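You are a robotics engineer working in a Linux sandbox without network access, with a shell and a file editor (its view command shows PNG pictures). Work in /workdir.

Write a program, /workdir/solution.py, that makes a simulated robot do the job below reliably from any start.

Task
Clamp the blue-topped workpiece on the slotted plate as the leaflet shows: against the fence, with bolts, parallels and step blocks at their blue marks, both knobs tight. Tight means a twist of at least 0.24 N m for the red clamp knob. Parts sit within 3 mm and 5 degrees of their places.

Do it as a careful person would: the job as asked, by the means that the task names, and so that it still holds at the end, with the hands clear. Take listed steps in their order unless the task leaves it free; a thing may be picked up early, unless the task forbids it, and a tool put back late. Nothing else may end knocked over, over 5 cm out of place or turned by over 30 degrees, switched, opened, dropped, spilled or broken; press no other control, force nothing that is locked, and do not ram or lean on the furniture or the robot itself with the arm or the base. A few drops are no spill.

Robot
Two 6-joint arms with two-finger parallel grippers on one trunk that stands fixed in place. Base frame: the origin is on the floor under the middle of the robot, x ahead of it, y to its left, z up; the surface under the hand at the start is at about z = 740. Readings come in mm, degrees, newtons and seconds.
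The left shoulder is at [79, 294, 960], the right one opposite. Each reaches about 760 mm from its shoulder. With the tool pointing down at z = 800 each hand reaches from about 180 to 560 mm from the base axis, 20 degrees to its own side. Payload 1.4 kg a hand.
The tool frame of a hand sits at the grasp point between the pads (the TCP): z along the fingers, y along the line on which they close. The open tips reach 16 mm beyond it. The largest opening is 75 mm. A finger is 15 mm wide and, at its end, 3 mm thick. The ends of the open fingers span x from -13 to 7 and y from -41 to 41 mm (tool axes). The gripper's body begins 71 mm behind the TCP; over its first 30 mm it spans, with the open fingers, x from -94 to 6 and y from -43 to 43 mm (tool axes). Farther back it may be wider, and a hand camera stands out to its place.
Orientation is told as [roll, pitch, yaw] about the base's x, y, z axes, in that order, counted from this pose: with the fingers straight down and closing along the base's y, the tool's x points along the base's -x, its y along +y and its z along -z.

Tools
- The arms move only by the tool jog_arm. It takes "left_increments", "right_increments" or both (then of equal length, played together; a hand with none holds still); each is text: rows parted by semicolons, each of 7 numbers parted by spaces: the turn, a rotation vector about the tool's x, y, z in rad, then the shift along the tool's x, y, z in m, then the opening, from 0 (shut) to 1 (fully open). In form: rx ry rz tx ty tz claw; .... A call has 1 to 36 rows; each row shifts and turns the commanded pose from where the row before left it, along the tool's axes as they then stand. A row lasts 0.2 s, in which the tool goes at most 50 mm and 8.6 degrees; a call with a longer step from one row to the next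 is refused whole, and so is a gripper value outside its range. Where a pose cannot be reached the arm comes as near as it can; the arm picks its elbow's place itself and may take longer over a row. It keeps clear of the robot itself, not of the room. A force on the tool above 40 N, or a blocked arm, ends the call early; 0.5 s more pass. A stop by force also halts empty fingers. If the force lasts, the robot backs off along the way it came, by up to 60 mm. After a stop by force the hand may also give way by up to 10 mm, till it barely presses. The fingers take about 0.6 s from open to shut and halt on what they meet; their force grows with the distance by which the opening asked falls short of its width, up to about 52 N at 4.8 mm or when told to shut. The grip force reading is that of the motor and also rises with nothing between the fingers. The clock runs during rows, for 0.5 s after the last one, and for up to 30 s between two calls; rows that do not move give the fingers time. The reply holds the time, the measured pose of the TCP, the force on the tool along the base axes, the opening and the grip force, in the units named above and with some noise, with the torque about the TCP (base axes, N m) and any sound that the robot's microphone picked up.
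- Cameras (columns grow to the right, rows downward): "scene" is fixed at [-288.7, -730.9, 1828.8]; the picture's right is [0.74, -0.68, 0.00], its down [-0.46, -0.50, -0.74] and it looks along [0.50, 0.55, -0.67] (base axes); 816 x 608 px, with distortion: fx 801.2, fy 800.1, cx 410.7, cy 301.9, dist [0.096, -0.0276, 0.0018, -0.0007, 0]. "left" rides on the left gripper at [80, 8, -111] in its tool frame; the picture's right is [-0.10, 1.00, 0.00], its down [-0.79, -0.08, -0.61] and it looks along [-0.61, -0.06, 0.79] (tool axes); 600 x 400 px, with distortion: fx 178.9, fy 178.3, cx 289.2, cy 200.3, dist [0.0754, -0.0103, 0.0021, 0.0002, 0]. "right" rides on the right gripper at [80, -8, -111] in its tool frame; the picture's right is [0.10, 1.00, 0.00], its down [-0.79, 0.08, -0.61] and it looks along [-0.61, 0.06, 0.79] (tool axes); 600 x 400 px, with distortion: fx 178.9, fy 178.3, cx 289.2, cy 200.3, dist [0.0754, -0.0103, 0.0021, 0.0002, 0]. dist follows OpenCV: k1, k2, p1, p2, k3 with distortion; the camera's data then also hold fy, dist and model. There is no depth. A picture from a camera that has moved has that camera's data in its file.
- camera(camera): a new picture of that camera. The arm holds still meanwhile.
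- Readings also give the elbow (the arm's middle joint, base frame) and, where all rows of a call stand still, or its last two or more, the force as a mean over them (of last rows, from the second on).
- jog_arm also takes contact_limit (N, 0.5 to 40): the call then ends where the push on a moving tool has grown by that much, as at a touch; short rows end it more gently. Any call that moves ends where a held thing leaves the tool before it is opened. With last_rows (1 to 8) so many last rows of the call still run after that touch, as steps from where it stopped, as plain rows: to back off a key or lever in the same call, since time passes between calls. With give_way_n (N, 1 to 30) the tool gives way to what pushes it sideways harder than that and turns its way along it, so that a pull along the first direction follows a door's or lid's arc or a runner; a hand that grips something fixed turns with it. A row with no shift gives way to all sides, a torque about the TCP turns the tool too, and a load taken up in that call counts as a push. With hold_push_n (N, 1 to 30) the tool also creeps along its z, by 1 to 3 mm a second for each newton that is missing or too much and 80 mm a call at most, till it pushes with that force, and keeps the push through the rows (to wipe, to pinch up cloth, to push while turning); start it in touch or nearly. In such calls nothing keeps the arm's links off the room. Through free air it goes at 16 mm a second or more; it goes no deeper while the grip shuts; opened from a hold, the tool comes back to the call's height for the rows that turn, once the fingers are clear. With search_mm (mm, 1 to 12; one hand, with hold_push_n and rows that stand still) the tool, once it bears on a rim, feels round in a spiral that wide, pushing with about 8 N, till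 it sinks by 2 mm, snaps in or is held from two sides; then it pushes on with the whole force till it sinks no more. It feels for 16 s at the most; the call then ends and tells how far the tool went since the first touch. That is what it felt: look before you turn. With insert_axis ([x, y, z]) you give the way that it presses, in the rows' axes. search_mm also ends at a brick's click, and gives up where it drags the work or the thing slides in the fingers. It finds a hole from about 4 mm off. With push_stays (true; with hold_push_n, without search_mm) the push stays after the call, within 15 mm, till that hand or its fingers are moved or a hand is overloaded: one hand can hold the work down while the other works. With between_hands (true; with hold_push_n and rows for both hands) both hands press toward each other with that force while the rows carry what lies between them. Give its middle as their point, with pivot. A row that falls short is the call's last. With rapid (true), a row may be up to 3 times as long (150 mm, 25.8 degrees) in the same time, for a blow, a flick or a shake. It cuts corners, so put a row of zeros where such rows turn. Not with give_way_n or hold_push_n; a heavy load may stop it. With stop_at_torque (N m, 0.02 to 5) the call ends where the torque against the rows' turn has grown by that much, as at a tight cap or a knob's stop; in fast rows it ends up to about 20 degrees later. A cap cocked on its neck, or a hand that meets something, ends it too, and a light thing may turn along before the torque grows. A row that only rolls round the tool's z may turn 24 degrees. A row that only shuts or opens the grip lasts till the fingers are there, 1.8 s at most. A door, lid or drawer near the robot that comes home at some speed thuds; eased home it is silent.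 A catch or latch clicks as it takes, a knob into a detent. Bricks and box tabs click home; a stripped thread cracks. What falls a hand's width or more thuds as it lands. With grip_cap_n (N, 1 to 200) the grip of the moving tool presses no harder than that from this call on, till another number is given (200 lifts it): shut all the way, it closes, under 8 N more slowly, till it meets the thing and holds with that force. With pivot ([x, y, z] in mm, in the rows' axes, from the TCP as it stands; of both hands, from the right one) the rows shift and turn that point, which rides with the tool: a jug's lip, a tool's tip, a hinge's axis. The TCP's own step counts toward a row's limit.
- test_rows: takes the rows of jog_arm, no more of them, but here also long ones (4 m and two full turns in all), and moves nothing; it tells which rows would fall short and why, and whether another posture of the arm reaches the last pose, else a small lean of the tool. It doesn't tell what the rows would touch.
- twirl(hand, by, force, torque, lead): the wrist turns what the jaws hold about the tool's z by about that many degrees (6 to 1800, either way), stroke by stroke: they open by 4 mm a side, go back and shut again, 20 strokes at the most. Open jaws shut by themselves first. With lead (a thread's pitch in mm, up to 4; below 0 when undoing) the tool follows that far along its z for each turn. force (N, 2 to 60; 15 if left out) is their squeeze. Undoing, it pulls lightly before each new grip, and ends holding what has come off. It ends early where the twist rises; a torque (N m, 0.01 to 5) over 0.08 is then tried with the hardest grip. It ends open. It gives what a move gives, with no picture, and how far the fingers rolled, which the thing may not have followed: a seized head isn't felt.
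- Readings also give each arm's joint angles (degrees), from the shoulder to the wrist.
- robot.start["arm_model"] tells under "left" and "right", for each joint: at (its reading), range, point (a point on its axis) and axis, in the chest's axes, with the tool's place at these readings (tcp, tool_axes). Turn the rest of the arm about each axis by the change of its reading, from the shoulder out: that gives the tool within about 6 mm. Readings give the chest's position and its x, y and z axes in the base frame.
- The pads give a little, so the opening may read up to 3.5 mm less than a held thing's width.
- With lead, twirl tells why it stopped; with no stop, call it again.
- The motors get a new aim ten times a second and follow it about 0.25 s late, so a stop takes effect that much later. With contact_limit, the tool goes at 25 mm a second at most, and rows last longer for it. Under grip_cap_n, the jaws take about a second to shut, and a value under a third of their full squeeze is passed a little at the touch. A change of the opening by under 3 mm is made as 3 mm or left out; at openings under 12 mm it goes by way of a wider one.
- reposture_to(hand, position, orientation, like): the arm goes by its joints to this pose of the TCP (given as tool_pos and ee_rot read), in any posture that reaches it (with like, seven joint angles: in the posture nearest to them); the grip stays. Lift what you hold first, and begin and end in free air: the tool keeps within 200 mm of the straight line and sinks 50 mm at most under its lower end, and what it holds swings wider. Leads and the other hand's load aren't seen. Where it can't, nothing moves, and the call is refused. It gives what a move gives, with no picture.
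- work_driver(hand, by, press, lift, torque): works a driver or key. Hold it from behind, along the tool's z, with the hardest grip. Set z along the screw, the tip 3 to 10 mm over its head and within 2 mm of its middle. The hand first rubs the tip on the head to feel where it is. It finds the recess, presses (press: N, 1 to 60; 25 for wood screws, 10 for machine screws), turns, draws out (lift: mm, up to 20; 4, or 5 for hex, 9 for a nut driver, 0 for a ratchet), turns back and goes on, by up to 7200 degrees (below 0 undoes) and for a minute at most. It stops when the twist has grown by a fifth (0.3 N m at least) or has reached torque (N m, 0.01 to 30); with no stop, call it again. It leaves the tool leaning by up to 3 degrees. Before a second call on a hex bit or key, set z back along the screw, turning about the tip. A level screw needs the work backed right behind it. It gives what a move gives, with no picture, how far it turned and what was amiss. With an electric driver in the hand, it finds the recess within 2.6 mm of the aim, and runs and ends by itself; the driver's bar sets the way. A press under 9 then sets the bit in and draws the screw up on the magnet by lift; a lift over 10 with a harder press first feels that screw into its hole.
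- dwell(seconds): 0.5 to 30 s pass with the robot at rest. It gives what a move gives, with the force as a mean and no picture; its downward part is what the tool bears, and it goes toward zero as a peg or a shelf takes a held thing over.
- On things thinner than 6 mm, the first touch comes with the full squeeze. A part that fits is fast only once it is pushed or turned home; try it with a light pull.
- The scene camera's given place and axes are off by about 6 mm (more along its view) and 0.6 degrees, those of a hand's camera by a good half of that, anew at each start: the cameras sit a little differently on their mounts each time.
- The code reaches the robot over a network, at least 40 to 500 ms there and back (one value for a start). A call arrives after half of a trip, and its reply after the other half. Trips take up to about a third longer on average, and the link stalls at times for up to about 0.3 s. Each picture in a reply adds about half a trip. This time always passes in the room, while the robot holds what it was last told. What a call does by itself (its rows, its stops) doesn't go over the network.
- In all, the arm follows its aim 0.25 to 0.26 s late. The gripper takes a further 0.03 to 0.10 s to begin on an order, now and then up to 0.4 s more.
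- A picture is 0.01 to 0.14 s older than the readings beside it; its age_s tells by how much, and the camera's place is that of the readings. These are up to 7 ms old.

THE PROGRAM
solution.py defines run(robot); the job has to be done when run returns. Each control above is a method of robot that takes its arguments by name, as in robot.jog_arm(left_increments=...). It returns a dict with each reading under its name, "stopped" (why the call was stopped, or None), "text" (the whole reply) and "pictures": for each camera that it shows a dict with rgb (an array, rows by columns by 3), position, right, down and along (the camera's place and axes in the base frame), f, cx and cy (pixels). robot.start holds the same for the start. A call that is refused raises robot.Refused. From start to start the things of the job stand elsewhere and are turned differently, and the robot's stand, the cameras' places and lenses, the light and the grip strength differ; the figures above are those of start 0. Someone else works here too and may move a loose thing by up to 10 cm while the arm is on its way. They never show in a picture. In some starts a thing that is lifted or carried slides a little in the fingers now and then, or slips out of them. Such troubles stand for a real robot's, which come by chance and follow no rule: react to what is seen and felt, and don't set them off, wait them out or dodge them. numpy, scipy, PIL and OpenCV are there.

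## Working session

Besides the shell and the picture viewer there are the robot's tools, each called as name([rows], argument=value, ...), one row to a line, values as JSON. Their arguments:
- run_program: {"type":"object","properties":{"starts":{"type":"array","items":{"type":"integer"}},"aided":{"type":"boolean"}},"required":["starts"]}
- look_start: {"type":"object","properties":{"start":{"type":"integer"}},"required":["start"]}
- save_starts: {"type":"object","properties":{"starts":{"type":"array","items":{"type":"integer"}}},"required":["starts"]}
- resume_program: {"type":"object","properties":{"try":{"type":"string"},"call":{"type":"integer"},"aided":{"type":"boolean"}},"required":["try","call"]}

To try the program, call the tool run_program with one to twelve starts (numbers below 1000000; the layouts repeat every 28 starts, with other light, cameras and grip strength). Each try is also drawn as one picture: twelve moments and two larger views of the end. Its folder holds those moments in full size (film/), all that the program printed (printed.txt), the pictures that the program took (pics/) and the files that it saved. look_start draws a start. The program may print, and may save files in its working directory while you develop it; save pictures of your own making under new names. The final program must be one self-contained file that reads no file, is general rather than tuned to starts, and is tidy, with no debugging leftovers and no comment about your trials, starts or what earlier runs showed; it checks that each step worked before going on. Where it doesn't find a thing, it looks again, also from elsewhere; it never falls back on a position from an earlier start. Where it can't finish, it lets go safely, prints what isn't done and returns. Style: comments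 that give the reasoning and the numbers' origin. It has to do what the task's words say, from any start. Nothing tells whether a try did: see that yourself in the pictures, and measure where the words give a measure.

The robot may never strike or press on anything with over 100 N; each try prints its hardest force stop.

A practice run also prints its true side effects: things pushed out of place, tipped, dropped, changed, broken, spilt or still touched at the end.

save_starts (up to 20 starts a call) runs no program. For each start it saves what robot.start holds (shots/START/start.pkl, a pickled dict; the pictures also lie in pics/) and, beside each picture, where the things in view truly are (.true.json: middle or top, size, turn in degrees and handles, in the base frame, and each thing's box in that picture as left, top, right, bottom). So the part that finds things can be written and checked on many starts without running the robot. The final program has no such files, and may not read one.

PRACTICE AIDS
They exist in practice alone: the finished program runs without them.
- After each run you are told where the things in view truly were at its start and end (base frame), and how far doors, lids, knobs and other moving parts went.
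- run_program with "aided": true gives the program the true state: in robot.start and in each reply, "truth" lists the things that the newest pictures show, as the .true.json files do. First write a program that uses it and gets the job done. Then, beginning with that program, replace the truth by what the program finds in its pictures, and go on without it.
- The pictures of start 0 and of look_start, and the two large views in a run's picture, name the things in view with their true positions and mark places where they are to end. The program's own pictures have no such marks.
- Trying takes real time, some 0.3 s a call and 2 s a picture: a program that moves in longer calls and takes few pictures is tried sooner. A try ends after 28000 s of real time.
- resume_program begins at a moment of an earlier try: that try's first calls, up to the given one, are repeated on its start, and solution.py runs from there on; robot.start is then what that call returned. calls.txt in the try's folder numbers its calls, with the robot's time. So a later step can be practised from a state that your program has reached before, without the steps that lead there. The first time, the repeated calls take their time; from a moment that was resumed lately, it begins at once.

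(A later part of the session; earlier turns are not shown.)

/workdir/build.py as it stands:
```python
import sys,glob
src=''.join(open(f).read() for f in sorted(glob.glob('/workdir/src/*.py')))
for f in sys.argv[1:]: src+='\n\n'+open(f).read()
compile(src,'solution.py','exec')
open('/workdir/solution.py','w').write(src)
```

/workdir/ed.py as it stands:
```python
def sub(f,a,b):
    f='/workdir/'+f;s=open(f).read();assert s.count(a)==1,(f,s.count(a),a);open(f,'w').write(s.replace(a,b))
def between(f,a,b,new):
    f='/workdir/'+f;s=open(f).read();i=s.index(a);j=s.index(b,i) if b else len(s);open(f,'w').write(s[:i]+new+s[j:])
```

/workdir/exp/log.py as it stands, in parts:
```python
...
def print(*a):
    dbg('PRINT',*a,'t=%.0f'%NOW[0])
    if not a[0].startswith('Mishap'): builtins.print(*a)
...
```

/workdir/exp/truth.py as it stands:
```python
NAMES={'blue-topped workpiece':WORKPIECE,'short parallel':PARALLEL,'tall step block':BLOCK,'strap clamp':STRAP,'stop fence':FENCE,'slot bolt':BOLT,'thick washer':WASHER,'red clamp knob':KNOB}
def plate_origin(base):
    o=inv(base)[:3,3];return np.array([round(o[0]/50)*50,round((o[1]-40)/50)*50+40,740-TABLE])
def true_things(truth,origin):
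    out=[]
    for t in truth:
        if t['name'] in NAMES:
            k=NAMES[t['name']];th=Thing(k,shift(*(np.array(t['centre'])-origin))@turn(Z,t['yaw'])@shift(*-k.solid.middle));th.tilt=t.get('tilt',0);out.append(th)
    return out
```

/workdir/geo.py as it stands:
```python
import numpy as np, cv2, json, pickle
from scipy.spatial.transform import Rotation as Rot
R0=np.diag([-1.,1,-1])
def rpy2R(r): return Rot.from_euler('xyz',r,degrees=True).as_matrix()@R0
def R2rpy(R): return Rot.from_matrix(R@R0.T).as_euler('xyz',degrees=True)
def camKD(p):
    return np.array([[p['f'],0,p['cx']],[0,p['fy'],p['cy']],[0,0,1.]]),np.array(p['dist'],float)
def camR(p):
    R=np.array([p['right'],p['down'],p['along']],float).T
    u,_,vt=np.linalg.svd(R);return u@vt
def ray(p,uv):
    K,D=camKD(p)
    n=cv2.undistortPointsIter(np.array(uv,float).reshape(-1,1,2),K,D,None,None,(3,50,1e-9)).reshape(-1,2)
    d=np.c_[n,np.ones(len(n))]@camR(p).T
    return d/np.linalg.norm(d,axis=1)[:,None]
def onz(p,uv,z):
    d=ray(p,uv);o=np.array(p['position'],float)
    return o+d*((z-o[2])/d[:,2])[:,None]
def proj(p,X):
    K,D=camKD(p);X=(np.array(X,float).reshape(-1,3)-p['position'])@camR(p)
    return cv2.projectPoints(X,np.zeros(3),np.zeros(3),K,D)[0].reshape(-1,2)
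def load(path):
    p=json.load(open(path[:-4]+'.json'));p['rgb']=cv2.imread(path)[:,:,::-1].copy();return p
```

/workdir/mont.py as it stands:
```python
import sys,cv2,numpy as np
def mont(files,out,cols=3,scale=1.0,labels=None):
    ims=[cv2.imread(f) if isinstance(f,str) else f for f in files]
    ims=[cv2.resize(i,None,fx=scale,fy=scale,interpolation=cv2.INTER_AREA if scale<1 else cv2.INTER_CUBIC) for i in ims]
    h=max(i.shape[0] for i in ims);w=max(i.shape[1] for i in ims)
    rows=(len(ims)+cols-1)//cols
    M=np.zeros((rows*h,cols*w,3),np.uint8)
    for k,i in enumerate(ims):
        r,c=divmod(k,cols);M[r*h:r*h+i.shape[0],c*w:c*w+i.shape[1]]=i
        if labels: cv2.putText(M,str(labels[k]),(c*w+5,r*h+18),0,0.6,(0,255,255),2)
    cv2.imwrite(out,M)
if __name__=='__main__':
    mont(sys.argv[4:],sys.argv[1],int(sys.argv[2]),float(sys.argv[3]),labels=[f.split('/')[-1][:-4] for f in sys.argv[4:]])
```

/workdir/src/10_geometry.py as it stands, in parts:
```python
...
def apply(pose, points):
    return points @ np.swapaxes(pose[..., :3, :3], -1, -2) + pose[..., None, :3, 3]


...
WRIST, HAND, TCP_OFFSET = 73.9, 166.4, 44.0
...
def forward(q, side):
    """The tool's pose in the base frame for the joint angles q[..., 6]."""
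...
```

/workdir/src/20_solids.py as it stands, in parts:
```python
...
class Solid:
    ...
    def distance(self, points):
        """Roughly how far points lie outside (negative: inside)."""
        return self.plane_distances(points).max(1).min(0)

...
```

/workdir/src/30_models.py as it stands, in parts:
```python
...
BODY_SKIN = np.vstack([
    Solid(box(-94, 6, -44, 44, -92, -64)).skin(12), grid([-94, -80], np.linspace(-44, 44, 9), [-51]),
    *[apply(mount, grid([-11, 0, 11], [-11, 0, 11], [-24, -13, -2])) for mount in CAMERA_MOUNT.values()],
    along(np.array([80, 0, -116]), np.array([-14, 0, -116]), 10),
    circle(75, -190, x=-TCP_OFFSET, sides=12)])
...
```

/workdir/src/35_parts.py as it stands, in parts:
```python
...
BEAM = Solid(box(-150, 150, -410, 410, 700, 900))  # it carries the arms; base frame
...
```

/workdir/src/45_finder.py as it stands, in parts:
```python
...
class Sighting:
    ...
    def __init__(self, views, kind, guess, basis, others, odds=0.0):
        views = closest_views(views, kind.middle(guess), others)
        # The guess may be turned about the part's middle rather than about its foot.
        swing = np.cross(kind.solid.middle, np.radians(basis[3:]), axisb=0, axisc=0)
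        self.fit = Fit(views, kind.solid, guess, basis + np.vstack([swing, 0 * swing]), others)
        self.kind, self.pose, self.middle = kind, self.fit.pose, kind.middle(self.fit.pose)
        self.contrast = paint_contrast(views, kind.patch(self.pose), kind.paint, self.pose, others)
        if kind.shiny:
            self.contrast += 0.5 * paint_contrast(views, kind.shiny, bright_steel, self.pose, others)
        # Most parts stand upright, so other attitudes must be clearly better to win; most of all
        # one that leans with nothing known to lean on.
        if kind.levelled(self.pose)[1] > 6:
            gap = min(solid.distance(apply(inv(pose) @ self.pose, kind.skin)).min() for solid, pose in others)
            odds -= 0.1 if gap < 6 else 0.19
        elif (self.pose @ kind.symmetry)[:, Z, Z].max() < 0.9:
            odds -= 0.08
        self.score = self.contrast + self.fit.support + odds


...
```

View /workdir/tmp/t.png

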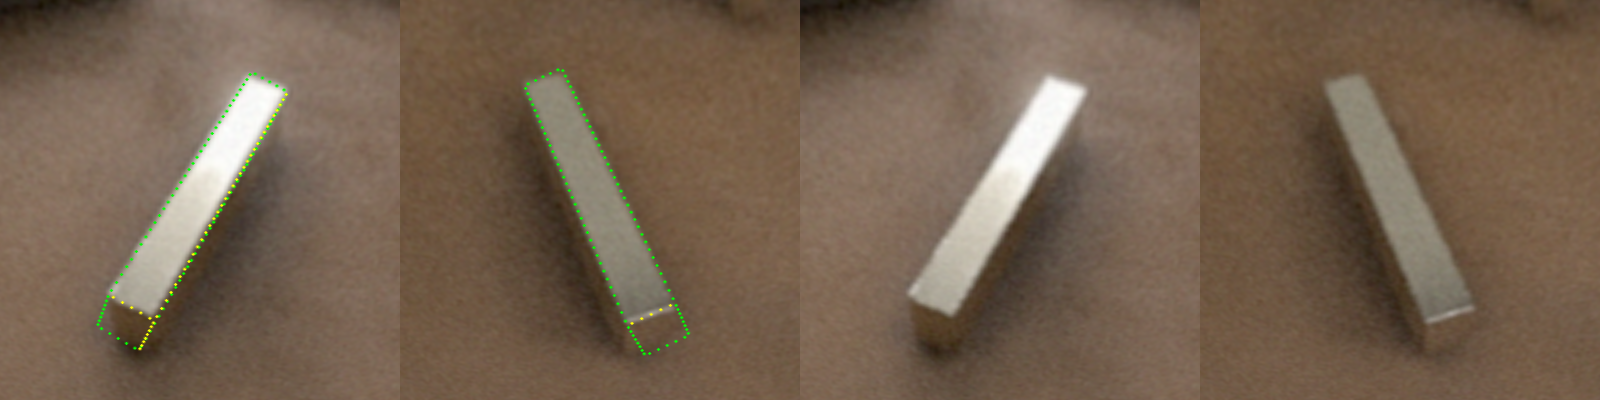

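```bash
cd /workdir && cat > tmp/e.py <<'EOF'
from ed import *
f='src/45_finder.py'
sub(f,"""        # one that leans with nothing known to lean on.
""","""        # one that leans with nothing known to lean on, or whose sides hardly show.
""")
sub(f,"odds -= 0.1 if gap < 6 else 0.19","odds -= (0.1 if gap < 6 else 0.19) + 0.12 * (kind.painted is None)")
EOF
python - < tmp/e.py; python build.py exp/truth.py exp/log.py
```

```text
(no output)
```

run_program(starts=[20,24,6,16,2,4,21,26], aided=true)

```text
start 20: the program ran to its end; ended at 2140 s after 1576 calls; force stops 0; side effects: none; picture: runs/033_start20/film.png
truly, at the start (base frame, mm): stop fence middle [406.0, -446.0, 759.0], turned -12.0 degrees; blue-topped workpiece middle [204.0, 15.0, 750.0], turned 166.0 degrees; slot bolt middle [477.0, -322.0, 787.0], turned -89.0 degrees; short parallel middle [285.0, 124.0, 748.0], turned 140.0 degrees; tall step block middle [473.0, -20.0, 762.0], turned -17.0 degrees; strap clamp middle [390.0, 182.0, 745.0], turned -92.0 degrees; thick washer middle [327.0, -326.0, 759.0], turned -89.0 degrees; slot bolt middle [479.0, -390.0, 787.0], turned -89.0 degrees; short parallel middle [406.0, 124.0, 748.0], turned 93.0 degrees; tall step block middle [557.0, 180.0, 762.0], turned -92.0 degrees; strap clamp middle [500.0, 87.0, 745.0], turned -79.0 degrees; thick washer middle [329.0, -394.0, 759.0], turned -89.0 degrees; red clamp knob middle [251.0, -380.0, 758.0], turned 138.0 degrees; red clamp knob middle [277.0, -479.0, 752.0], turned -94.0 degrees; clamping kit board middle [368.0, -359.0, 752.0], turned -89.0 degrees; knurled bowl nut middle [235.0, 565.0, 755.0], turned 0.0 degrees
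truly, at the end (base frame, mm): stop fence middle [382.0, -110.0, 779.0], turned 90.0 degrees; blue-topped workpiece middle [350.0, -111.0, 796.0], turned -90.0 degrees; slot bolt middle [350.0, -66.0, 796.0], turned -95.0 degrees; short parallel middle [338.0, -130.0, 778.0], turned 89.0 degrees; tall step block middle [351.0, -188.0, 792.0], turned -90.0 degrees; strap clamp middle [350.0, -56.0, 811.0], turned 89.0 degrees; thick washer middle [349.0, -153.0, 818.0], turned 18.0 degrees; slot bolt middle [350.0, -153.0, 796.0], turned -95.0 degrees; short parallel middle [338.0, -90.0, 778.0], turned 90.0 degrees; tall step block middle [349.0, -33.0, 792.0], turned 90.0 degrees; strap clamp middle [349.0, -164.0, 811.0], turned -89.0 degrees; thick washer middle [349.0, -66.0, 818.0], turned -9.0 degrees; red clamp knob middle [350.0, -153.0, 830.0], turned -174.0 degrees; red clamp knob middle [350.0, -66.0, 830.0], turned -127.0 degrees; bearing cap middle [251.0, -494.0, 746.0], turned -12.0 degrees; knurled bowl nut middle [235.0, 565.0, 755.0], turned 0.0 degrees
The workpiece is clamped.

start 24: the program ran to its end; ended at 2079 s after 1473 calls; force stops 0; side effects: none; picture: runs/033_start24/film.png
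truly, at the start (base frame, mm): stop fence middle [422.0, -184.0, 759.0], turned 85.0 degrees; blue-topped workpiece middle [266.0, 270.0, 750.0], turned -119.0 degrees; slot bolt middle [477.0, -254.0, 787.0], turned -88.0 degrees; short parallel middle [315.0, 187.0, 748.0], turned -133.0 degrees; tall step block middle [494.0, 196.0, 762.0], turned -96.0 degrees; strap clamp middle [385.0, 322.0, 745.0], turned 57.0 degrees; thick washer middle [328.0, -261.0, 759.0], turned -88.0 degrees; slot bolt middle [480.0, -322.0, 787.0], turned -88.0 degrees; short parallel middle [468.0, 308.0, 748.0], turned -86.0 degrees; tall step block middle [646.0, 264.0, 762.0], turned 6.0 degrees; strap clamp middle [513.0, 259.0, 745.0], turned -163.0 degrees; thick washer middle [330.0, -328.0, 759.0], turned -88.0 degrees; red clamp knob middle [275.0, -185.0, 750.0], turned -51.0 degrees; red clamp knob middle [233.0, -349.0, 758.0], turned 156.0 degrees; clamping kit board middle [369.0, -293.0, 752.0], turned -88.0 degrees; bearing cap middle [330.0, -405.0, 746.0], turned 0.0 degrees
truly, at the end (base frame, mm): stop fence middle [432.0, -10.0, 779.0], turned 90.0 degrees; blue-topped workpiece middle [400.0, -12.0, 796.0], turned 90.0 degrees; slot bolt middle [400.0, 34.0, 796.0], turned -95.0 degrees; short parallel middle [388.0, -29.0, 778.0], turned -89.0 degrees; tall step block middle [399.0, -88.0, 792.0], turned -90.0 degrees; strap clamp middle [400.0, 43.0, 811.0], turned 88.0 degrees; thick washer middle [400.0, -54.0, 818.0], turned 78.0 degrees; slot bolt middle [400.0, -54.0, 796.0], turned -95.0 degrees; short parallel middle [388.0, 9.0, 778.0], turned -90.0 degrees; tall step block middle [400.0, 68.0, 792.0], turned 90.0 degrees; strap clamp middle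 [400.0, -65.0, 811.0], turned -90.0 degrees; thick washer middle [400.0, 33.0, 818.0], turned 64.0 degrees; red clamp knob middle [400.0, -54.0, 830.0], turned -37.0 degrees; red clamp knob middle [400.0, 33.0, 830.0], turned 13.0 degrees; short gib strip middle [273.0, -536.0, 751.0], turned 0.0 degrees; long gib strip middle [323.0, -548.0, 751.0], turned 0.0 degrees
The workpiece is clamped.

start 6: the program ran to its end; ended at 2280 s after 1705 calls; force stops 0; side effects: none; picture: runs/033_start6/film.png
truly, at the start (base frame, mm): stop fence middle [509.0, -311.0, 767.0], turned -96.0 degrees; blue-topped workpiece middle [369.0, 172.0, 750.0], turned 22.0 degrees; slot bolt middle [618.0, -311.0, 787.0], turned -91.0 degrees; short parallel middle [450.0, 150.0, 748.0], turned -137.0 degrees; tall step block middle [641.0, 75.0, 762.0], turned 173.0 degrees; strap clamp middle [546.0, 270.0, 745.0], turned 89.0 degrees; thick washer middle [468.0, -308.0, 759.0], turned -91.0 degrees; slot bolt middle [617.0, -379.0, 787.0], turned -91.0 degrees; short parallel middle [584.0, 190.0, 748.0], turned -93.0 degrees; tall step block middle [733.0, 207.0, 762.0], turned 105.0 degrees; strap clamp middle [671.0, 172.0, 745.0], turned -113.0 degrees; thick washer middle [467.0, -376.0, 759.0], turned -91.0 degrees; red clamp knob middle [389.0, -242.0, 750.0], turned -172.0 degrees; red clamp knob middle [332.0, -334.0, 750.0], turned 177.0 degrees; float bowl middle [260.0, 615.0, 766.0], turned 0.0 degrees; red sealing washer middle [330.0, 615.0, 758.0], turned 0.0 degrees
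truly, at the end (base frame, mm): stop fence middle [532.0, -60.0, 779.0], turned -90.0 degrees; blue-topped workpiece middle [500.0, -61.0, 796.0], turned 90.0 degrees; slot bolt middle [500.0, -19.0, 795.0], turned -90.0 degrees; short parallel middle [488.0, -80.0, 778.0], turned -90.0 degrees; tall step block middle [499.0, -138.0, 792.0], turned -90.0 degrees; strap clamp middle [371.0, 67.0, 745.0], turned 30.0 degrees; thick washer middle [468.0, -308.0, 759.0], turned -91.0 degrees; slot bolt middle [500.0, -103.0, 795.0], turned -91.0 degrees; short parallel middle [489.0, -40.0, 778.0], turned -90.0 degrees; tall step block middle [501.0, 9.0, 792.0], turned 89.0 degrees; strap clamp middle [500.0, -114.0, 811.0], turned -90.0 degrees; thick washer middle [467.0, -376.0, 759.0], turned -91.0 degrees; red clamp knob middle [389.0, -242.0, 750.0], turned -172.0 degrees; red clamp knob middle [332.0, -334.0, 750.0], turned 177.0 degrees; short gib strip middle [373.0, -586.0, 751.0], turned 0.0 degrees; bearing cap middle [430.0, -455.0, 746.0], turned 0.0 degrees
Stopping: a strap could not be put in its place.
Not done: strap not placed, washer not placed, washer not placed, knob not placed, knob not placed.

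start 16: the program ran to its end; ended at 3048 s after 1780 calls; force stops 0; side effects: none; picture: runs/033_start16/film.png
truly, at the start (base frame, mm): stop fence middle [524.0, -359.0, 759.0], turned 150.0 degrees; blue-topped workpiece middle [347.0, 264.0, 750.0], turned -87.0 degrees; slot bolt middle [604.0, -225.0, 787.0], turned -95.0 degrees; short parallel middle [388.0, 133.0, 748.0], turned -66.0 degrees; tall step block middle [617.0, 113.0, 762.0], turned 107.0 degrees; strap clamp middle [542.0, 223.0, 745.0], turned -90.0 degrees; thick washer middle [455.0, -211.0, 759.0], turned -95.0 degrees; slot bolt middle [599.0, -292.0, 787.0], turned -95.0 degrees; short parallel middle [454.0, 231.0, 748.0], turned -92.0 degrees; tall step block middle [711.0, 261.0, 762.0], turned 53.0 degrees; strap clamp middle [603.0, 226.0, 745.0], turned -88.0 degrees; thick washer middle [449.0, -279.0, 759.0], turned -95.0 degrees; red clamp knob middle [409.0, -225.0, 758.0], turned 113.0 degrees; red clamp knob middle [349.0, -413.0, 752.0], turned -19.0 degrees; float bowl middle [260.0, 665.0, 766.0], turned 0.0 degrees; red sealing washer middle [330.0, 665.0, 758.0], turned 0.0 degrees
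truly, at the end (base frame, mm): stop fence middle [532.0, -10.0, 779.0], turned 90.0 degrees; blue-topped workpiece middle [500.0, -11.0, 796.0], turned -90.0 degrees; slot bolt middle [500.0, 33.0, 796.0], turned -95.0 degrees; short parallel middle [489.0, -30.0, 778.0], turned -90.0 degrees; tall step block middle [501.0, -89.0, 792.0], turned -90.0 degrees; strap clamp middle [500.0, -64.0, 811.0], turned -89.0 degrees; thick washer middle [499.0, -52.0, 818.0], turned -114.0 degrees; slot bolt middle [500.0, -52.0, 796.0], turned -95.0 degrees; short parallel middle [487.0, 10.0, 778.0], turned -89.0 degrees; tall step block middle [499.0, 68.0, 792.0], turned 90.0 degrees; strap clamp middle [500.0, 45.0, 811.0], turned 90.0 degrees; thick washer middle [500.0, 33.0, 818.0], turned -58.0 degrees; red clamp knob middle [500.0, -52.0, 830.0], turned 44.0 degrees; red clamp knob middle [500.0, 33.0, 830.0], turned 39.0 degrees; short gib strip middle [373.0, -536.0, 751.0], turned 0.0 degrees; bearing cap middle [379.0, -439.0, 746.0], turned -34.0 degrees
The workpiece is clamped.

start 2: the program ran to its end; ended at 2602 s after 1615 calls; force stops 0; side effects: none; picture: runs/033_start2/film.png
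truly, at the start (base frame, mm): stop fence middle [494.0, -191.0, 769.0], turned -97.0 degrees; blue-topped workpiece middle [299.0, 210.0, 750.0], turned -100.0 degrees; slot bolt middle [567.0, -158.0, 787.0], turned -74.0 degrees; short parallel middle [378.0, 260.0, 748.0], turned -23.0 degrees; tall step block middle [597.0, 235.0, 762.0], turned -172.0 degrees; strap clamp middle [489.0, 231.0, 745.0], turned 179.0 degrees; thick washer middle [422.0, -198.0, 759.0], turned -74.0 degrees; slot bolt middle [585.0, -223.0, 787.0], turned -74.0 degrees; short parallel middle [483.0, 313.0, 748.0], turned 91.0 degrees; tall step block middle [649.0, 330.0, 762.0], turned -121.0 degrees; strap clamp middle [570.0, 319.0, 745.0], turned -136.0 degrees; thick washer middle [440.0, -264.0, 759.0], turned -74.0 degrees; red clamp knob middle [339.0, -68.0, 750.0], turned 119.0 degrees; red clamp knob middle [386.0, -243.0, 758.0], turned 121.0 degrees; short gib strip middle [323.0, -486.0, 751.0], turned 0.0 degrees; long gib strip middle [373.0, -498.0, 751.0], turned 0.0 degrees
truly, at the end (base frame, mm): stop fence middle [482.0, 40.0, 779.0], turned -90.0 degrees; blue-topped workpiece middle [450.0, 39.0, 796.0], turned -90.0 degrees; slot bolt middle [450.0, 83.0, 796.0], turned -95.0 degrees; short parallel middle [438.0, 20.0, 778.0], turned -89.0 degrees; tall step block middle [449.0, -39.0, 792.0], turned -90.0 degrees; strap clamp middle [450.0, -14.0, 811.0], turned -91.0 degrees; thick washer middle [450.0, -3.0, 818.0], turned -72.0 degrees; slot bolt middle [450.0, -2.0, 796.0], turned -95.0 degrees; short parallel middle [438.0, 60.0, 778.0], turned 90.0 degrees; tall step block middle [451.0, 117.0, 792.0], turned 89.0 degrees; strap clamp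 middle [450.0, 93.0, 811.0], turned 91.0 degrees; thick washer middle [450.0, 82.0, 818.0], turned 1.0 degrees; red clamp knob middle [450.0, -2.0, 830.0], turned -167.0 degrees; red clamp knob middle [450.0, 83.0, 830.0], turned 54.0 degrees; short gib strip middle [323.0, -486.0, 751.0], turned 0.0 degrees; long gib strip middle [373.0, -498.0, 751.0], turned 0.0 degrees
The workpiece is clamped.

start 4: the program ran to its end; ended at 2159 s after 1503 calls; force stops 9, the hardest at 40 N; side effects: cs saddle was pushed out of place; mt strap0 is still touched; picture: runs/033_start4/film.png
truly, at the start (base frame, mm): stop fence middle [506.0, -172.0, 767.0], turned 78.0 degrees; blue-topped workpiece middle [257.0, 184.0, 750.0], turned -82.0 degrees; slot bolt middle [539.0, -178.0, 787.0], turned -93.0 degrees; short parallel middle [284.0, 367.0, 748.0], turned -139.0 degrees; tall step block middle [518.0, 260.0, 762.0], turned 134.0 degrees; strap clamp middle [545.0, 347.0, 745.0], turned -100.0 degrees; thick washer middle [389.0, -170.0, 759.0], turned -93.0 degrees; slot bolt middle [535.0, -246.0, 787.0], turned -93.0 degrees; short parallel middle [481.0, 353.0, 748.0], turned 3.0 degrees; tall step block middle [701.0, 373.0, 762.0], turned -20.0 degrees; strap clamp middle [420.0, 315.0, 745.0], turned -91.0 degrees; thick washer middle [385.0, -238.0, 759.0], turned -93.0 degrees; red clamp knob middle [240.0, -55.0, 750.0], turned -57.0 degrees; red clamp knob middle [259.0, -245.0, 750.0], turned -137.0 degrees; short gib strip middle [273.0, -436.0, 751.0], turned 0.0 degrees; long gib strip middle [323.0, -448.0, 751.0], turned 0.0 degrees
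truly, at the end (base frame, mm): stop fence middle [432.0, 90.0, 779.0], turned 90.0 degrees; blue-topped workpiece middle [400.0, 89.0, 796.0], turned -90.0 degrees; slot bolt middle [400.0, 133.0, 795.0], turned 89.0 degrees; short parallel middle [389.0, 109.0, 778.0], turned -90.0 degrees; tall step block middle [188.0, 103.0, 58.0], turned 129.0 degrees; strap clamp middle [276.0, 74.0, 795.0], turned 121.0 degrees; thick washer middle [389.0, -170.0, 759.0], turned -93.0 degrees; slot bolt middle [400.0, 48.0, 795.0], turned -90.0 degrees; short parallel middle [388.0, 69.0, 778.0], turned -89.0 degrees; tall step block middle [701.0, 373.0, 762.0], turned -20.0 degrees; strap clamp middle [402.0, -11.0, 775.0], turned 95.0 degrees; thick washer middle [385.0, -238.0, 759.0], turned -93.0 degrees; red clamp knob middle [234.0, -71.0, 750.0], turned -69.0 degrees; red clamp knob middle [259.0, -245.0, 750.0], turned -137.0 degrees; slide saddle middle [267.0, 45.0, 779.0], turned -120.0 degrees; short gib strip middle [273.0, -436.0, 751.0], turned 0.0 degrees
Stopping: a step block could not be put in its place.
Not done: step block not placed, step block not placed, strap not placed, strap not placed, washer not placed, washer not placed, knob not placed, knob not placed.

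start 21: the program ran to its end; ended at 2511 s after 1925 calls; force stops 0; side effects: none; picture: runs/033_start21/film.png
truly, at the start (base frame, mm): stop fence middle [529.0, -366.0, 767.0], turned 32.0 degrees; blue-topped workpiece middle [371.0, 220.0, 750.0], turned 169.0 degrees; slot bolt middle [594.0, -279.0, 787.0], turned -79.0 degrees; short parallel middle [387.0, 6.0, 748.0], turned 103.0 degrees; tall step block middle [634.0, 106.0, 762.0], turned 76.0 degrees; strap clamp middle [544.0, 164.0, 745.0], turned -91.0 degrees; thick washer middle [447.0, -307.0, 759.0], turned -79.0 degrees; slot bolt middle [607.0, -346.0, 787.0], turned -79.0 degrees; short parallel middle [371.0, 108.0, 748.0], turned -72.0 degrees; tall step block middle [688.0, 200.0, 762.0], turned -154.0 degrees; strap clamp middle [600.0, 194.0, 745.0], turned -91.0 degrees; thick washer middle [460.0, -374.0, 759.0], turned -79.0 degrees; red clamp knob middle [352.0, -104.0, 750.0], turned -152.0 degrees; red clamp knob middle [362.0, -367.0, 758.0], turned -96.0 degrees; float bowl middle [260.0, 615.0, 766.0], turned 0.0 degrees; red sealing washer middle [330.0, 615.0, 758.0], turned 0.0 degrees
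truly, at the end (base frame, mm): stop fence middle [532.0, -60.0, 779.0], turned -90.0 degrees; blue-topped workpiece middle [500.0, -60.0, 796.0], turned 90.0 degrees; slot bolt middle [500.0, -17.0, 796.0], turned -95.0 degrees; short parallel middle [488.0, -80.0, 778.0], turned 90.0 degrees; tall step block middle [500.0, -138.0, 792.0], turned -90.0 degrees; strap clamp middle [500.0, -113.0, 811.0], turned -89.0 degrees; thick washer middle [499.0, -102.0, 818.0], turned -150.0 degrees; slot bolt middle [500.0, -102.0, 796.0], turned -95.0 degrees; short parallel middle [488.0, -40.0, 778.0], turned -90.0 degrees; tall step block middle [501.0, 19.0, 792.0], turned 90.0 degrees; strap clamp middle [500.0, -5.0, 811.0], turned 89.0 degrees; thick washer middle [499.0, -17.0, 818.0], turned -58.0 degrees; red clamp knob middle [500.0, -102.0, 830.0], turned 68.0 degrees; red clamp knob middle [500.0, -17.0, 830.0], turned -132.0 degrees; short gib strip middle [373.0, -586.0, 751.0], turned 0.0 degrees; bearing cap middle [430.0, -455.0, 746.0], turned 0.0 degrees
The workpiece is clamped.

start 26: the program ran to its end; ended at 536 s after 380 calls; force stops 0; side effects: none; picture: runs/033_start26/film.png
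truly, at the start (base frame, mm): stop fence middle [537.0, -327.0, 759.0], turned 133.0 degrees; blue-topped workpiece middle [246.0, 261.0, 750.0], turned -112.0 degrees; slot bolt middle [454.0, -224.0, 787.0], turned -91.0 degrees; short parallel middle [218.0, 145.0, 748.0], turned -130.0 degrees; tall step block middle [477.0, 116.0, 762.0], turned -109.0 degrees; strap clamp middle [395.0, 243.0, 745.0], turned -90.0 degrees; thick washer middle [304.0, -221.0, 759.0], turned -91.0 degrees; slot bolt middle [452.0, -292.0, 787.0], turned -91.0 degrees; short parallel middle [315.0, 228.0, 748.0], turned -1.0 degrees; tall step block middle [500.0, 292.0, 762.0], turned -25.0 degrees; strap clamp middle [465.0, 193.0, 745.0], turned -86.0 degrees; thick washer middle [302.0, -289.0, 759.0], turned -91.0 degrees; red clamp knob middle [219.0, -153.0, 750.0], turned -18.0 degrees; red clamp knob middle [197.0, -381.0, 750.0], turned -36.0 degrees; clamping kit board middle [343.0, -255.0, 752.0], turned -91.0 degrees; bearing cap middle [280.0, -405.0, 746.0], turned 0.0 degrees
truly, at the end (base frame, mm): stop fence middle [382.0, -10.0, 779.0], turned -90.0 degrees; blue-topped workpiece middle [246.0, 261.0, 750.0], turned -112.0 degrees; slot bolt middle [350.0, 33.0, 795.0], turned -91.0 degrees; short parallel middle [218.0, 145.0, 748.0], turned -130.0 degrees; tall step block middle [477.0, 116.0, 762.0], turned -109.0 degrees; strap clamp middle [395.0, 243.0, 745.0], turned -90.0 degrees; thick washer middle [303.0, -221.0, 759.0], turned -91.0 degrees; slot bolt middle [350.0, -52.0, 795.0], turned -94.0 degrees; short parallel middle [315.0, 228.0, 748.0], turned -1.0 degrees; tall step block middle [500.0, 292.0, 762.0], turned -25.0 degrees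; strap clamp middle [465.0, 193.0, 745.0], turned -86.0 degrees; thick washer middle [302.0, -289.0, 759.0], turned -91.0 degrees; red clamp knob middle [219.0, -153.0, 750.0], turned -18.0 degrees; red clamp knob middle [197.0, -381.0, 750.0], turned -36.0 degrees; short gib strip middle [223.0, -536.0, 751.0], turned 0.0 degrees; long gib strip middle [273.0, -548.0, 751.0], turned 0.0 degrees
Stopping: a parallel could not be put in its place.
Not done: parallel not placed, parallel not placed, workpiece not placed, step block not placed, step block not placed, strap not placed, strap not placed, washer not placed, washer not placed, knob not placed, knob not placed.
```

```bash
cd /workdir; for s in 20 24 6 16 2 4 21 26; do echo "== $s"; grep -E "^PRINT" runs/033_start$s/dbg.txt | cut -c7-110 | uniq -w 45 -c; done
```

```text
== 20
      1 Mishap: a parallel is not where it was expected. t=396
      1 Mishap: a step block is 2.7 mm off its place. t=716
      1 Mishap: a strap is 1.9 mm off its place. t=892
      1 The workpiece is clamped. t=2140
== 24
      1 The workpiece is clamped. t=2079
== 6
      1 Mishap: a parallel is 2.0 mm off its place. t=460
      1 Mishap: a step block does not sit in the fingers as it should. t=697
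      1 Mishap: a step block is 2.4 mm off its place. t=806
      1 Mishap: a step block is 4.1 mm off its place. t=930
      6 Mishap: a strap met something before it was down. t=1250
      1 Mishap: a strap is not where it was expected. t=1875
      3 Mishap: a strap met something before it was down. t=2043
      1 Stopping: a strap could not be put in its place. t=2256
      1 Not done: strap not placed, washer not placed, washer not placed, knob not placed, knob not placed. t=22
== 16
      1 Mishap: a knob would not go in. t=1621
      1 The workpiece is clamped. t=3047
== 2
      1 Mishap: a bolt would not enter the slot. t=279
      1 Mishap: a pose is out of the left arm's reach. t=368
      1 Mishap: a strap is not where it was expected. t=1075
      1 The workpiece is clamped. t=2602
== 4
      1 Mishap: a bolt would not enter the slot. t=208
      1 Mishap: the fingers did not get down round a parallel. t=542
      1 Mishap: the right arm fell short of its aim. t=572
      1 Mishap: a parallel is not where it was expected. t=615
      1 Mishap: neither arm has a way to take a parallel as it is needed. t=683
      1 Mishap: the right arm fell short of its aim. t=722
      3 Mishap: a parallel is not where it was expected. t=748
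      1 Mishap: the left arm was stopped (stopped in row 7 (left hand): the force on the tool passed its limit a
      1 Mishap: a step block is 2.8 mm off its place. t=1273
      1 Mishap: a step block was not found. t=1655
      1 Mishap: a step block was not found. t=1850
      1 Mishap: a step block met something before it was down. t=2077
      5 Mishap: the left arm was stopped (stopped in row 13 (left hand): the force on the tool passed its limit 
      1 Stopping: a step block could not be put in its place. t=2129
      1 Not done: step block not placed, step block not placed, strap not placed, strap not placed, washer not p
== 21
      2 Mishap: the right arm was stopped (stopped in row 4 (right hand): the held thing left the tool; the comm
      1 The workpiece is clamped. t=2511
== 26
      1 Mishap: the right arm was stopped (stopped in row 8 (right hand): the held thing left the tool; the comm
      5 Mishap: the left arm was stopped (out of reach). t=362
      5 Mishap: the right arm was stopped (out of reach). t=498
      1 Stopping: a parallel could not be put in its place. t=527
      1 Not done: parallel not placed, parallel not placed, workpiece not placed, step block not placed, step bl
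```

```bash
cd /workdir && awk '/STEP parallel -1/{f=1} f' runs/033_start26/dbg.txt | grep -vE "^     (load|grip|settle|sight)|^    snap|   wind" | head -30 | cut -c1-210
```

```text
STEP parallel -1
  !! MISHAP the left arm was stopped (out of reach) [ 43.66  -0.52 141.1   26.21  78.33 -12.22]
PRINT Mishap: the left arm was stopped (out of reach). t=362
  !! MISHAP the left arm was stopped (out of reach) [ 49.32  -7.33 143.77  32.1   93.79  34.2 ]
PRINT Mishap: the left arm was stopped (out of reach). t=371
   sightings parallel [67, 68] 0.41+0.26 [-132.  155.  -22.] | 0.25+0.09 [-124.  146.    1.]
  inspect parallel None  cpu 49
   sightings parallel [69, 70, 71] 0.53+0.36 [-205.   61.  -22.] | 0.49+0.35 [-212.   45.  -24.] | 0.20+0.12 [-45. 230.   5.] | 0.25+0.06 [-109.  105.    7.]
  !! MISHAP the left arm was stopped (out of reach) [ 60.72  15.49 120.28  31.99  83.18 -27.99]
PRINT Mishap: the left arm was stopped (out of reach). t=397
   sightings parallel [72, 73] 0.02+0.02 [-203.   60.  -22.]
  inspect parallel None  cpu 52
  !! MISHAP the left arm was stopped (out of reach) [ 70.94  22.72 106.02  46.6  106.58  87.61]
PRINT Mishap: the left arm was stopped (out of reach). t=407
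   sightings parallel [81, 82, 83] 0.82+0.59 [-132.  155.  -22.] | 0.48+0.17 [183.   4. -23.] | 0.50+0.15 [ 179. -161.  -22.] | 0.45+0.19 [185.  49. -23.]
  !! MISHAP the left arm was stopped (out of reach) [ 25.96  -3.66 145.55  37.4   49.33 -92.6 ]
PRINT Mishap: the left arm was stopped (out of reach). t=461
   sightings parallel [84, 85] 0.34+0.32 [-133.  154.  -23.] | 0.29+0.15 [-117.  129.    6.] | 0.20+0.15 [-153.  192.    5.]
  inspect parallel None  cpu 59
   sightings parallel [86, 87, 88] 0.45+0.44 [-218.  -28.  -23.] | 0.38+0.12 [-46. 231.   6.] | 0.39+0.05 [-112.  105.    5.] | 0.26+0.12 [-113.   28.    6.]
  !! MISHAP the right arm was stopped (out of reach) [ 60.91  18.77 114.99  37.31  82.2   18.59]
PRINT Mishap: the right arm was stopped (out of reach). t=498
  !! MISHAP the right arm was stopped (out of reach) [ 60.4   18.58 117.41  38.61  86.09  16.3 ]
PRINT Mishap: the right arm was stopped (out of reach). t=504
  !! MISHAP the right arm was stopped (out of reach) [ 60.62  20.39 114.81  40.21  86.29  27.52]
PRINT Mishap: the right arm was stopped (out of reach). t=512
  !! MISHAP the right arm was stopped (out of reach) [ 60.4   18.88 116.77  39.08  86.01  18.  ]
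PRINT Mishap: the right arm was stopped (out of reach). t=520
  !! MISHAP the right arm was stopped (out of reach) [ 60.58  19.74 115.62  39.71  86.32  23.6 ]
PRINT Mishap: the right arm was stopped (out of reach). t=527
```

```bash
cd /workdir && grep -h "MISHAP.*out of reach" runs/03[23]_*/dbg.txt | cut -c1-150; grep -h "out of reach" runs/02[5-7]_*/dbg.txt | grep -v PRINT | cut -c1-330 | head -12; cat src/30_models.py | head -60
```

```text
  !! MISHAP the right arm was stopped (out of reach) [ 63.99  33.89 113.8   36.1  101.88 -59.7 ]
  !! MISHAP the left arm was stopped (out of reach) [ 43.66  -0.52 141.1   26.21  78.33 -12.22]
  !! MISHAP the left arm was stopped (out of reach) [ 49.32  -7.33 143.77  32.1   93.79  34.2 ]
  !! MISHAP the left arm was stopped (out of reach) [ 60.72  15.49 120.28  31.99  83.18 -27.99]
  !! MISHAP the left arm was stopped (out of reach) [ 70.94  22.72 106.02  46.6  106.58  87.61]
  !! MISHAP the left arm was stopped (out of reach) [ 25.96  -3.66 145.55  37.4   49.33 -92.6 ]
  !! MISHAP the right arm was stopped (out of reach) [ 60.91  18.77 114.99  37.31  82.2   18.59]
  !! MISHAP the right arm was stopped (out of reach) [ 60.4   18.58 117.41  38.61  86.09  16.3 ]
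  !! MISHAP the right arm was stopped (out of reach) [ 60.62  20.39 114.81  40.21  86.29  27.52]
  !! MISHAP the right arm was stopped (out of reach) [ 60.4   18.88 116.77  39.08  86.01  18.  ]
  !! MISHAP the right arm was stopped (out of reach) [ 60.58  19.74 115.62  39.71  86.32  23.6 ]
  !! send left [ 0.25  0.12  1.03  1.99 -0.5  -0.23] [ 34.41  35.18 116.48 -17.61 116.31  23.4 ] ["left hand out of reach, approached as far as the arm can: row 1 (row 1: the arm can't take that pose from this posture; short by 0.0 mm and 3.0 degrees)"] [0.4, 0.0, 0.1] t=1385
  !! send left [ 0.33 -9.18 -3.22 11.2  -1.05  0.32] [ 64.22  23.18 120.21  40.72 102.41 -54.59] ["left hand out of reach, approached as far as the arm can: row 11 (row 11: the arm would meet the robot's body; short by 4.0 mm and 0.0 degrees)"] [0.4, -1.1, 1.2] t=438
  !! send left [ 16.82   1.68 -47.66  52.08  37.75  31.09] [ 61.24   9.9   84.49  87.2   98.31 -58.49] ['left hand out of reach, approached as far as the arm can: row 1 (row 1: joint 4 at its end (1 is at the shoulder); short by 7.0 mm and 2.0 degrees)'] [-1.5, 1.8, -3.0] t=445


# ---------------------------------------------------------------- the hand
# Tool frame. The finger's outline was triangulated from the hand camera at several openings;
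# the body's box is the one in the robot's description, with 4 mm to spare.

MAX_OPENING = 75.0
FINGER_FRONT, FINGER_TIP, FINGER_END = 6.4, 16.0, -7.0
CAMERA_MOUNT = {1: twist([80.3, 7.9, -110.85, -28.46, -31.33, 91.74]),
                -1: twist([80.3, -7.9, -110.85, -30.54, -27.70, 81.10])}


def finger_solid(margin):
    """The finger on the +y side, with its pad in the plane y = 0."""
    sections = [box(back - margin, FINGER_FRONT + margin, 0, thickness + margin, z, z)
                for z, back, thickness in ((FINGER_TIP + margin, FINGER_END, 2.6), (8, -11, 3.9),
                                           (-12, -29.5, 7.5), (-72, -88, 32))]
    return Solid(*[np.vstack(pair) for pair in zip(sections, sections[1:])])


def finger_marks(opening):
    """The fingers' outline as the hand's camera sees it."""
    front = FINGER_FRONT
    lines = ([(front, 3.13, 12), (front, 7.47, -12.2), (front, 16.64, -34), (front, 24.05, -52)],
             [(-10.9, 0, 8), (-17.1, 0, 1), (-34, 1.2, -17)],
             [(front, 0.2, 14.6), (front, 2.1, 14.6)])
    marks = Marks(1.2)
    for line in lines:
        for side in (1, -1):
            marks.add((np.array(line) + [0, opening / 2, 0]) * [1, side, 1])
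    return marks


FINGER_SHADOW = finger_solid(1.2)
MIRROR = np.diag([1.0, -1, 1, 1])
BODY = Solid(box(-98, 10, -52, 52, -105, -58), rod(38, -250, -105, x=-TCP_OFFSET, sides=12))


# Points that stand for the hand in collision checks. The camera is a 22 mm cube on a stalk.
FINGER_SKIN = np.vstack([(skin := finger_solid(0).skin(2.5))[skin[:, 2] > -8],
                         (skin := finger_solid(0).skin(4.5))[skin[:, 2] <= -8]])
BODY_SKIN = np.vstack([
    Solid(box(-94, 6, -44, 44, -92, -64)).skin(12), grid([-94, -80], np.linspace(-44, 44, 9), [-51]),
    *[apply(mount, grid([-11, 0, 11], [-11, 0, 11], [-24, -13, -2])) for mount in CAMERA_MOUNT.values()],
    along(np.array([80, 0, -116]), np.array([-14, 0, -116]), 10),
    circle(75, -190, x=-TCP_OFFSET, sides=12)])
# The few that come nearest to the table as the hand tilts, each with its headroom.
HAND_OUTLINE = np.array([(FINGER_FRONT, 0, FINGER_TIP + 0.5, 1), (FINGER_END, 0, FINGER_TIP + 0.5, 1),
                         (106, 0, -120, 1), (-96, 0, -50, 1)])


def hand_blockers(tool, opening):
    return [(FINGER_SHADOW, tool @ shift(y=opening / 2)), (BODY, tool),
            (FINGER_SHADOW, tool @ MIRROR @ shift(y=opening / 2))]


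# ---------------------------------------------------------------- the plate
# The plate's frame is the world frame: origin in the middle of its top, x away from the robot,
# y to the left along the slots. All sizes were measured in close pictures.
```

View /workdir/runs/033_start26/film.png

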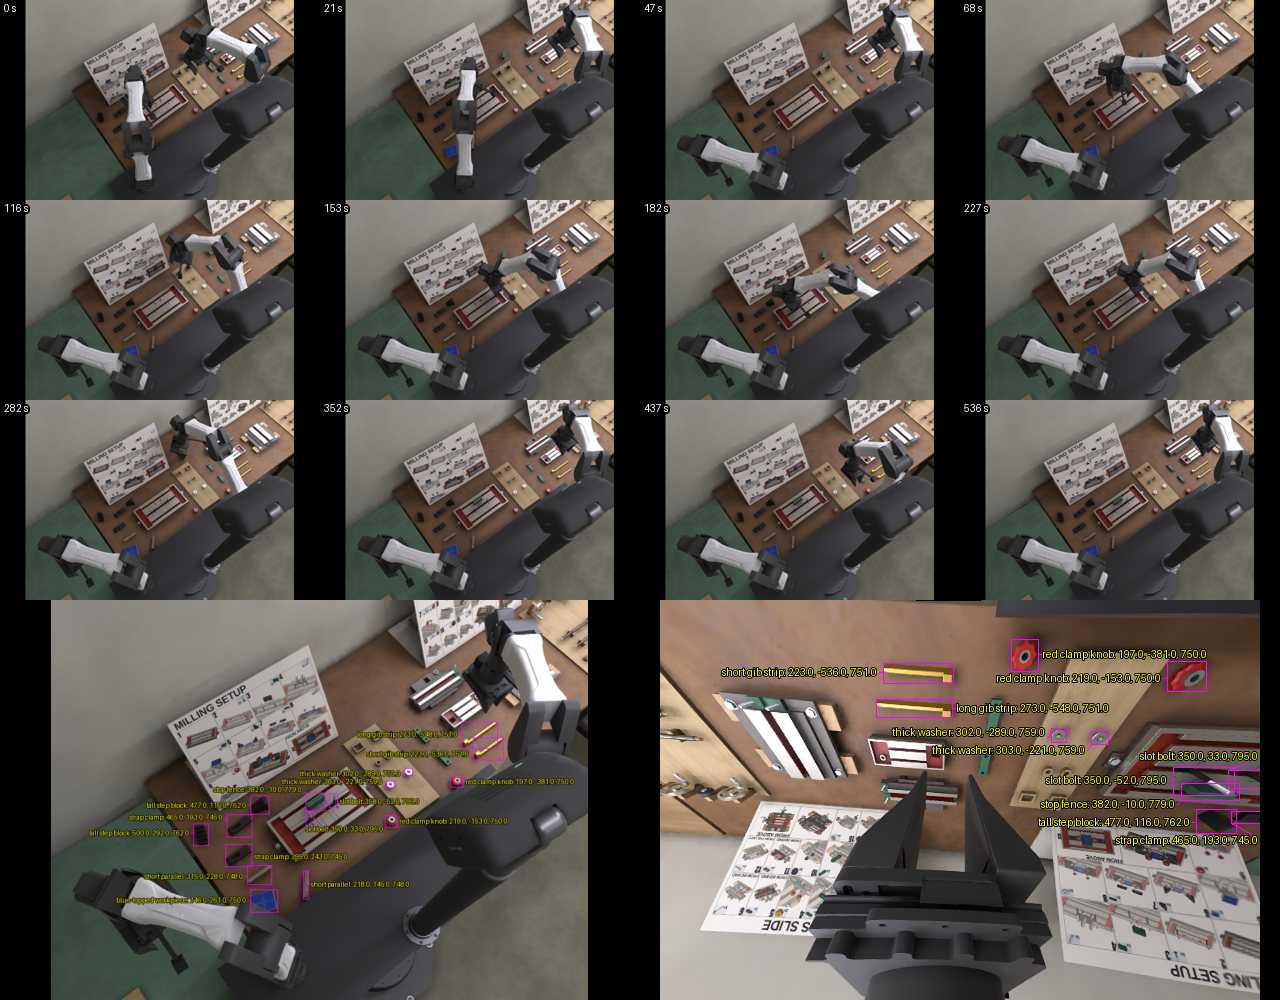

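```bash
cd /workdir && cat src/60_bench.py; cat build.py; ls exp; cat > tmp/k.py <<'EOF'
from dev import *
Q=np.array([[ 63.99,33.89,113.8,36.1,101.88,-59.7],[43.66,-0.52,141.1,26.21,78.33,-12.22],[49.32,-7.33,143.77,32.1,93.79,34.2],[60.72,15.49,120.28,31.99,83.18,-27.99],[70.94,22.72,106.02,46.6,106.58,87.61],[25.96,-3.66,145.55,37.4,49.33,-92.6],[60.91,18.77,114.99,37.31,82.2,18.59],[60.62,20.39,114.81,40.21,86.29,27.52],[64.22,23.18,120.21,40.72,102.41,-54.59]])
for q in Q:
    T=forward(q,1);P=apply(T,BODY_SKIN);i=P[:,0].argmin()
    print(T[:3,3].round(),'rearmost',P[i].round(),BODY_SKIN[i].round(),'wrist',(T@[-TCP_OFFSET,0,-HAND,1])[:3].round(),'beam',BEAM.distance(P).min().round())
EOF
python - < tmp/k.py
```

```text
# ---------------------------------------------------------------- the bench

class Relief:
    """Height map of the bench in 1 mm cells, to tell how much room a hand has.

    A hand that is above the map can also be lifted straight out.
    """

    CORNER, SIZE = np.array([-450, -600]), (850, 1250)
    MARGINS = np.array([0, 1, 2, 3, 5, 8, 12, 20])

    def __init__(self, solids, floor):
        height = np.full(self.SIZE, floor, np.float32)
        for solid, pose in solids:
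            self.stamp(height, solid, pose)
        discs = [cv2.getStructuringElement(cv2.MORPH_ELLIPSE, (2 * m + 1,) * 2) if m < 6
                 else np.ones((int(1.7 * m) | 1,) * 2, np.uint8) for m in self.MARGINS]
        self.maps = np.stack([cv2.dilate(height, disc) for disc in discs], -1)

    def stamp(self, height, solid, pose):
        for piece, planes in zip(solid.pieces, solid.planes):
            corners = apply(pose, piece)[:, :2] - self.CORNER
            low = np.floor(corners.min(0)).astype(int).clip(0, self.SIZE)
            high = np.ceil(corners.max(0) + 1).astype(int).clip(0, self.SIZE)
            x, y = np.ogrid[low[0]:high[0], low[1]:high[1]]
            top, bottom = np.inf, -np.inf
            for a, b, c, d in np.unique(planes, axis=0) @ inv(pose):
                level = a * (x + self.CORNER[0]) + b * (y + self.CORNER[1]) + d
                if c > -1e-4:
                    top = np.minimum(top, -level / max(c, 1e-4))
                else:
                    bottom = np.maximum(bottom, -level / c)
            cells = height[low[0]:high[0], low[1]:high[1]]
            np.maximum(cells, top, out=cells, where=top > bottom, casting="unsafe")

    def below(self, points):
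        """The greatest height within each of the MARGINS round the points."""
        cells = np.rint(points[..., :2] - self.CORNER).astype(int).clip(0, np.subtract(self.SIZE, 1))
        return self.maps[cells[..., 0], cells[..., 1]]

    def room(self, points, headroom):
        """Sideways room (mm) of each set of points; -1 if one lacks `headroom` below it."""
        above = points[..., 2:].astype(np.float32) - np.float32(headroom) > self.below(points)
        return np.r_[-1, self.MARGINS][above.all(-2).sum(-1)]

    def hand_room(self, tools, opening, headroom=1.0):
        """Sideways room of the whole hand at each pose. The body is modelled more coarsely
        than the fingers, so it is given 3 mm more below and 5 mm more all round."""
        room = self.room(apply(tools, BODY_SKIN), headroom + 3)
        room = np.where(room == self.MARGINS[-1], room, room - 5)
        opening = np.broadcast_to(opening, room.shape)
        for side in (1, -1):
            free = room >= 0
            finger = (FINGER_SKIN + opening[free, None, None] * [0, 0.5, 0]) * [1, side, 1]
            room[free] = np.minimum(room[free], self.room(apply(tools[free], finger), headroom))
        return room


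class Bench:
    """What is known to lie where."""

    PARTS = {BOLT: 2, FENCE: 1, PARALLEL: 2, WORKPIECE: 1, BLOCK: 2, STRAP: 2, WASHER: 2, KNOB: 2}
    CELL = 2.5
    LITTER_TOP = TABLE + 24  # the other jobs' parts on this table are no higher

    def __init__(self):
        self.things = [Thing(kind) for kind, count in self.PARTS.items() for _ in range(count)]
        self.begun = False
        self.fixtures = {PLATE: np.eye(4)}
        self.zones = {LEAFLET_ZONE: np.eye(4), TALL_ZONE: np.eye(4)}  # these bar hands, not sight
        self.table = level_grid((TABLE_FRONT, 330), (TABLE_RIGHT, TABLE_LEFT), self.CELL, TABLE)
        self.litter = np.zeros(self.table.shape[:2], bool)  # where things of no known kind lie

    def missing(self, kind=None):
        return [t for t in self.things if t.pose is None and kind in (None, t.kind)]

    def solids(self, but=()):
        return [*self.fixtures.items(),
                *[(t.kind.solid, t.pose) for t in self.things if t.pose is not None and t not in but]]

    def relief(self, but=(), floor=TABLE):
        return Relief([*self.solids(but), *self.zones.items()], floor)

    def ground(self, centre, half):
        """The part of the table within `half` of a point, raised where the board lies, and
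        where the plate does once anything can have fallen on it."""
        first, last = self.cells(centre - half), self.cells(centre + half)
        points = self.table[first[0]:last[0] + 1, first[1]:last[1] + 1].copy()
        for solid, half_size, top in ((BOARD, (150, 62), TABLE + 8), (PLATE, (70, 142), 0)):
            if solid in self.fixtures and (solid is BOARD or self.begun):
                local = apply(inv(self.fixtures[solid]), points)[..., :2]
                points[(abs(local) < half_size).all(-1), 2] = top
        return points

    def cells(self, points):
        cells = np.rint((points[..., :2] - self.table[0, 0, :2]) / self.CELL).astype(int)
        return cells.clip(0, np.subtract(self.litter.shape, 1))

    def in_litter(self, points):
        """For each set of points, how deep (mm) it may dip into things of no known kind."""
        i, j = np.moveaxis(self.cells(points), -1, 0)
        return (self.litter[i, j] * (self.LITTER_TOP - points[..., 2])).max(-1, initial=0)

    def chart(self, views):
        """Note where something unknown covers the table."""
        covered, _ = mosaic(views, self.table, not_table, self.solids())
        # A part hides some table in each view; only what is never bare has a footing there.
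        litter = cv2.morphologyEx(np.uint8(covered > 0.75), cv2.MORPH_OPEN, np.ones((3, 3))) > 0
        near_known = Relief(self.solids(), TABLE).below(self.table)[..., 4] > TABLE + 1
        self.litter = litter & ~near_known

    def free_spots(self, kind, but):
        """Points of the table where a part can be put down, and the free room round each."""
        taken = self.litter | (self.relief(but).below(self.table)[..., 0] > TABLE + 1)
        taken[:6] = taken[:, -6:] = True  # the table's front and left edges
        room = cv2.distanceTransform(np.uint8(~taken), cv2.DIST_L2, 5) * self.CELL
        spots, room = self.table[::4, ::4].reshape(-1, 3), room[::4, ::4].ravel()
        enough = room > kind.solid.radius + 4
        return spots[enough], room[enough]
import sys,glob
src=''.join(open(f).read() for f in sorted(glob.glob('/workdir/src/*.py')))
for f in sys.argv[1:]: src+='\n\n'+open(f).read()
compile(src,'solution.py','exec')
open('/workdir/solution.py','w').write(src)
drift.py
e1.py
e2.py
e3.py
e4.py
e5.py
e6.py
knob1.py
knob2.py
log.py
servo1.py
truth.py
[261.  51. 777.] rearmost [133.  -6. 943.] [ -82.  -65. -190.] wrist [211.  -9. 930.] beam 9.0
[211. 122. 831.] rearmost [135. 230. 924.] [ 102.  -21. -123.] wrist [ 231.  137. 1001.] beam 8.0
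[187. 131. 842.] rearmost [ 62. 149. 943.] [ 102.  -21. -123.] wrist [ 199.  138. 1013.] beam 9.0
[216.  23. 836.] rearmost [ 142.   26. 1032.] [ -44.  -75. -190.] wrist [ 217.   21. 1008.] beam 22.0
[185. -47. 852.] rearmost [ 50. -59. 938.] [ 103.   21. -123.] wrist [ 176.  -37. 1023.] beam 8.0
[213. 142. 839.] rearmost [152. 131. 937.] [-94. -44. -51.] wrist [242. 211. 994.] beam 22.0
[183.   4. 843.] rearmost [ 99.  82. 957.] [ 102.  -21. -123.] wrist [ 223.    7. 1011.] beam 12.0
[184.  17. 835.] rearmost [ 89.  68. 955.] [ 102.  -21. -123.] wrist [ 223.   10. 1002.] beam 6.0
[244.  82. 816.] rearmost [118.  15. 979.] [ -82.  -65. -190.] wrist [196.  18. 968.] beam -3.0
```

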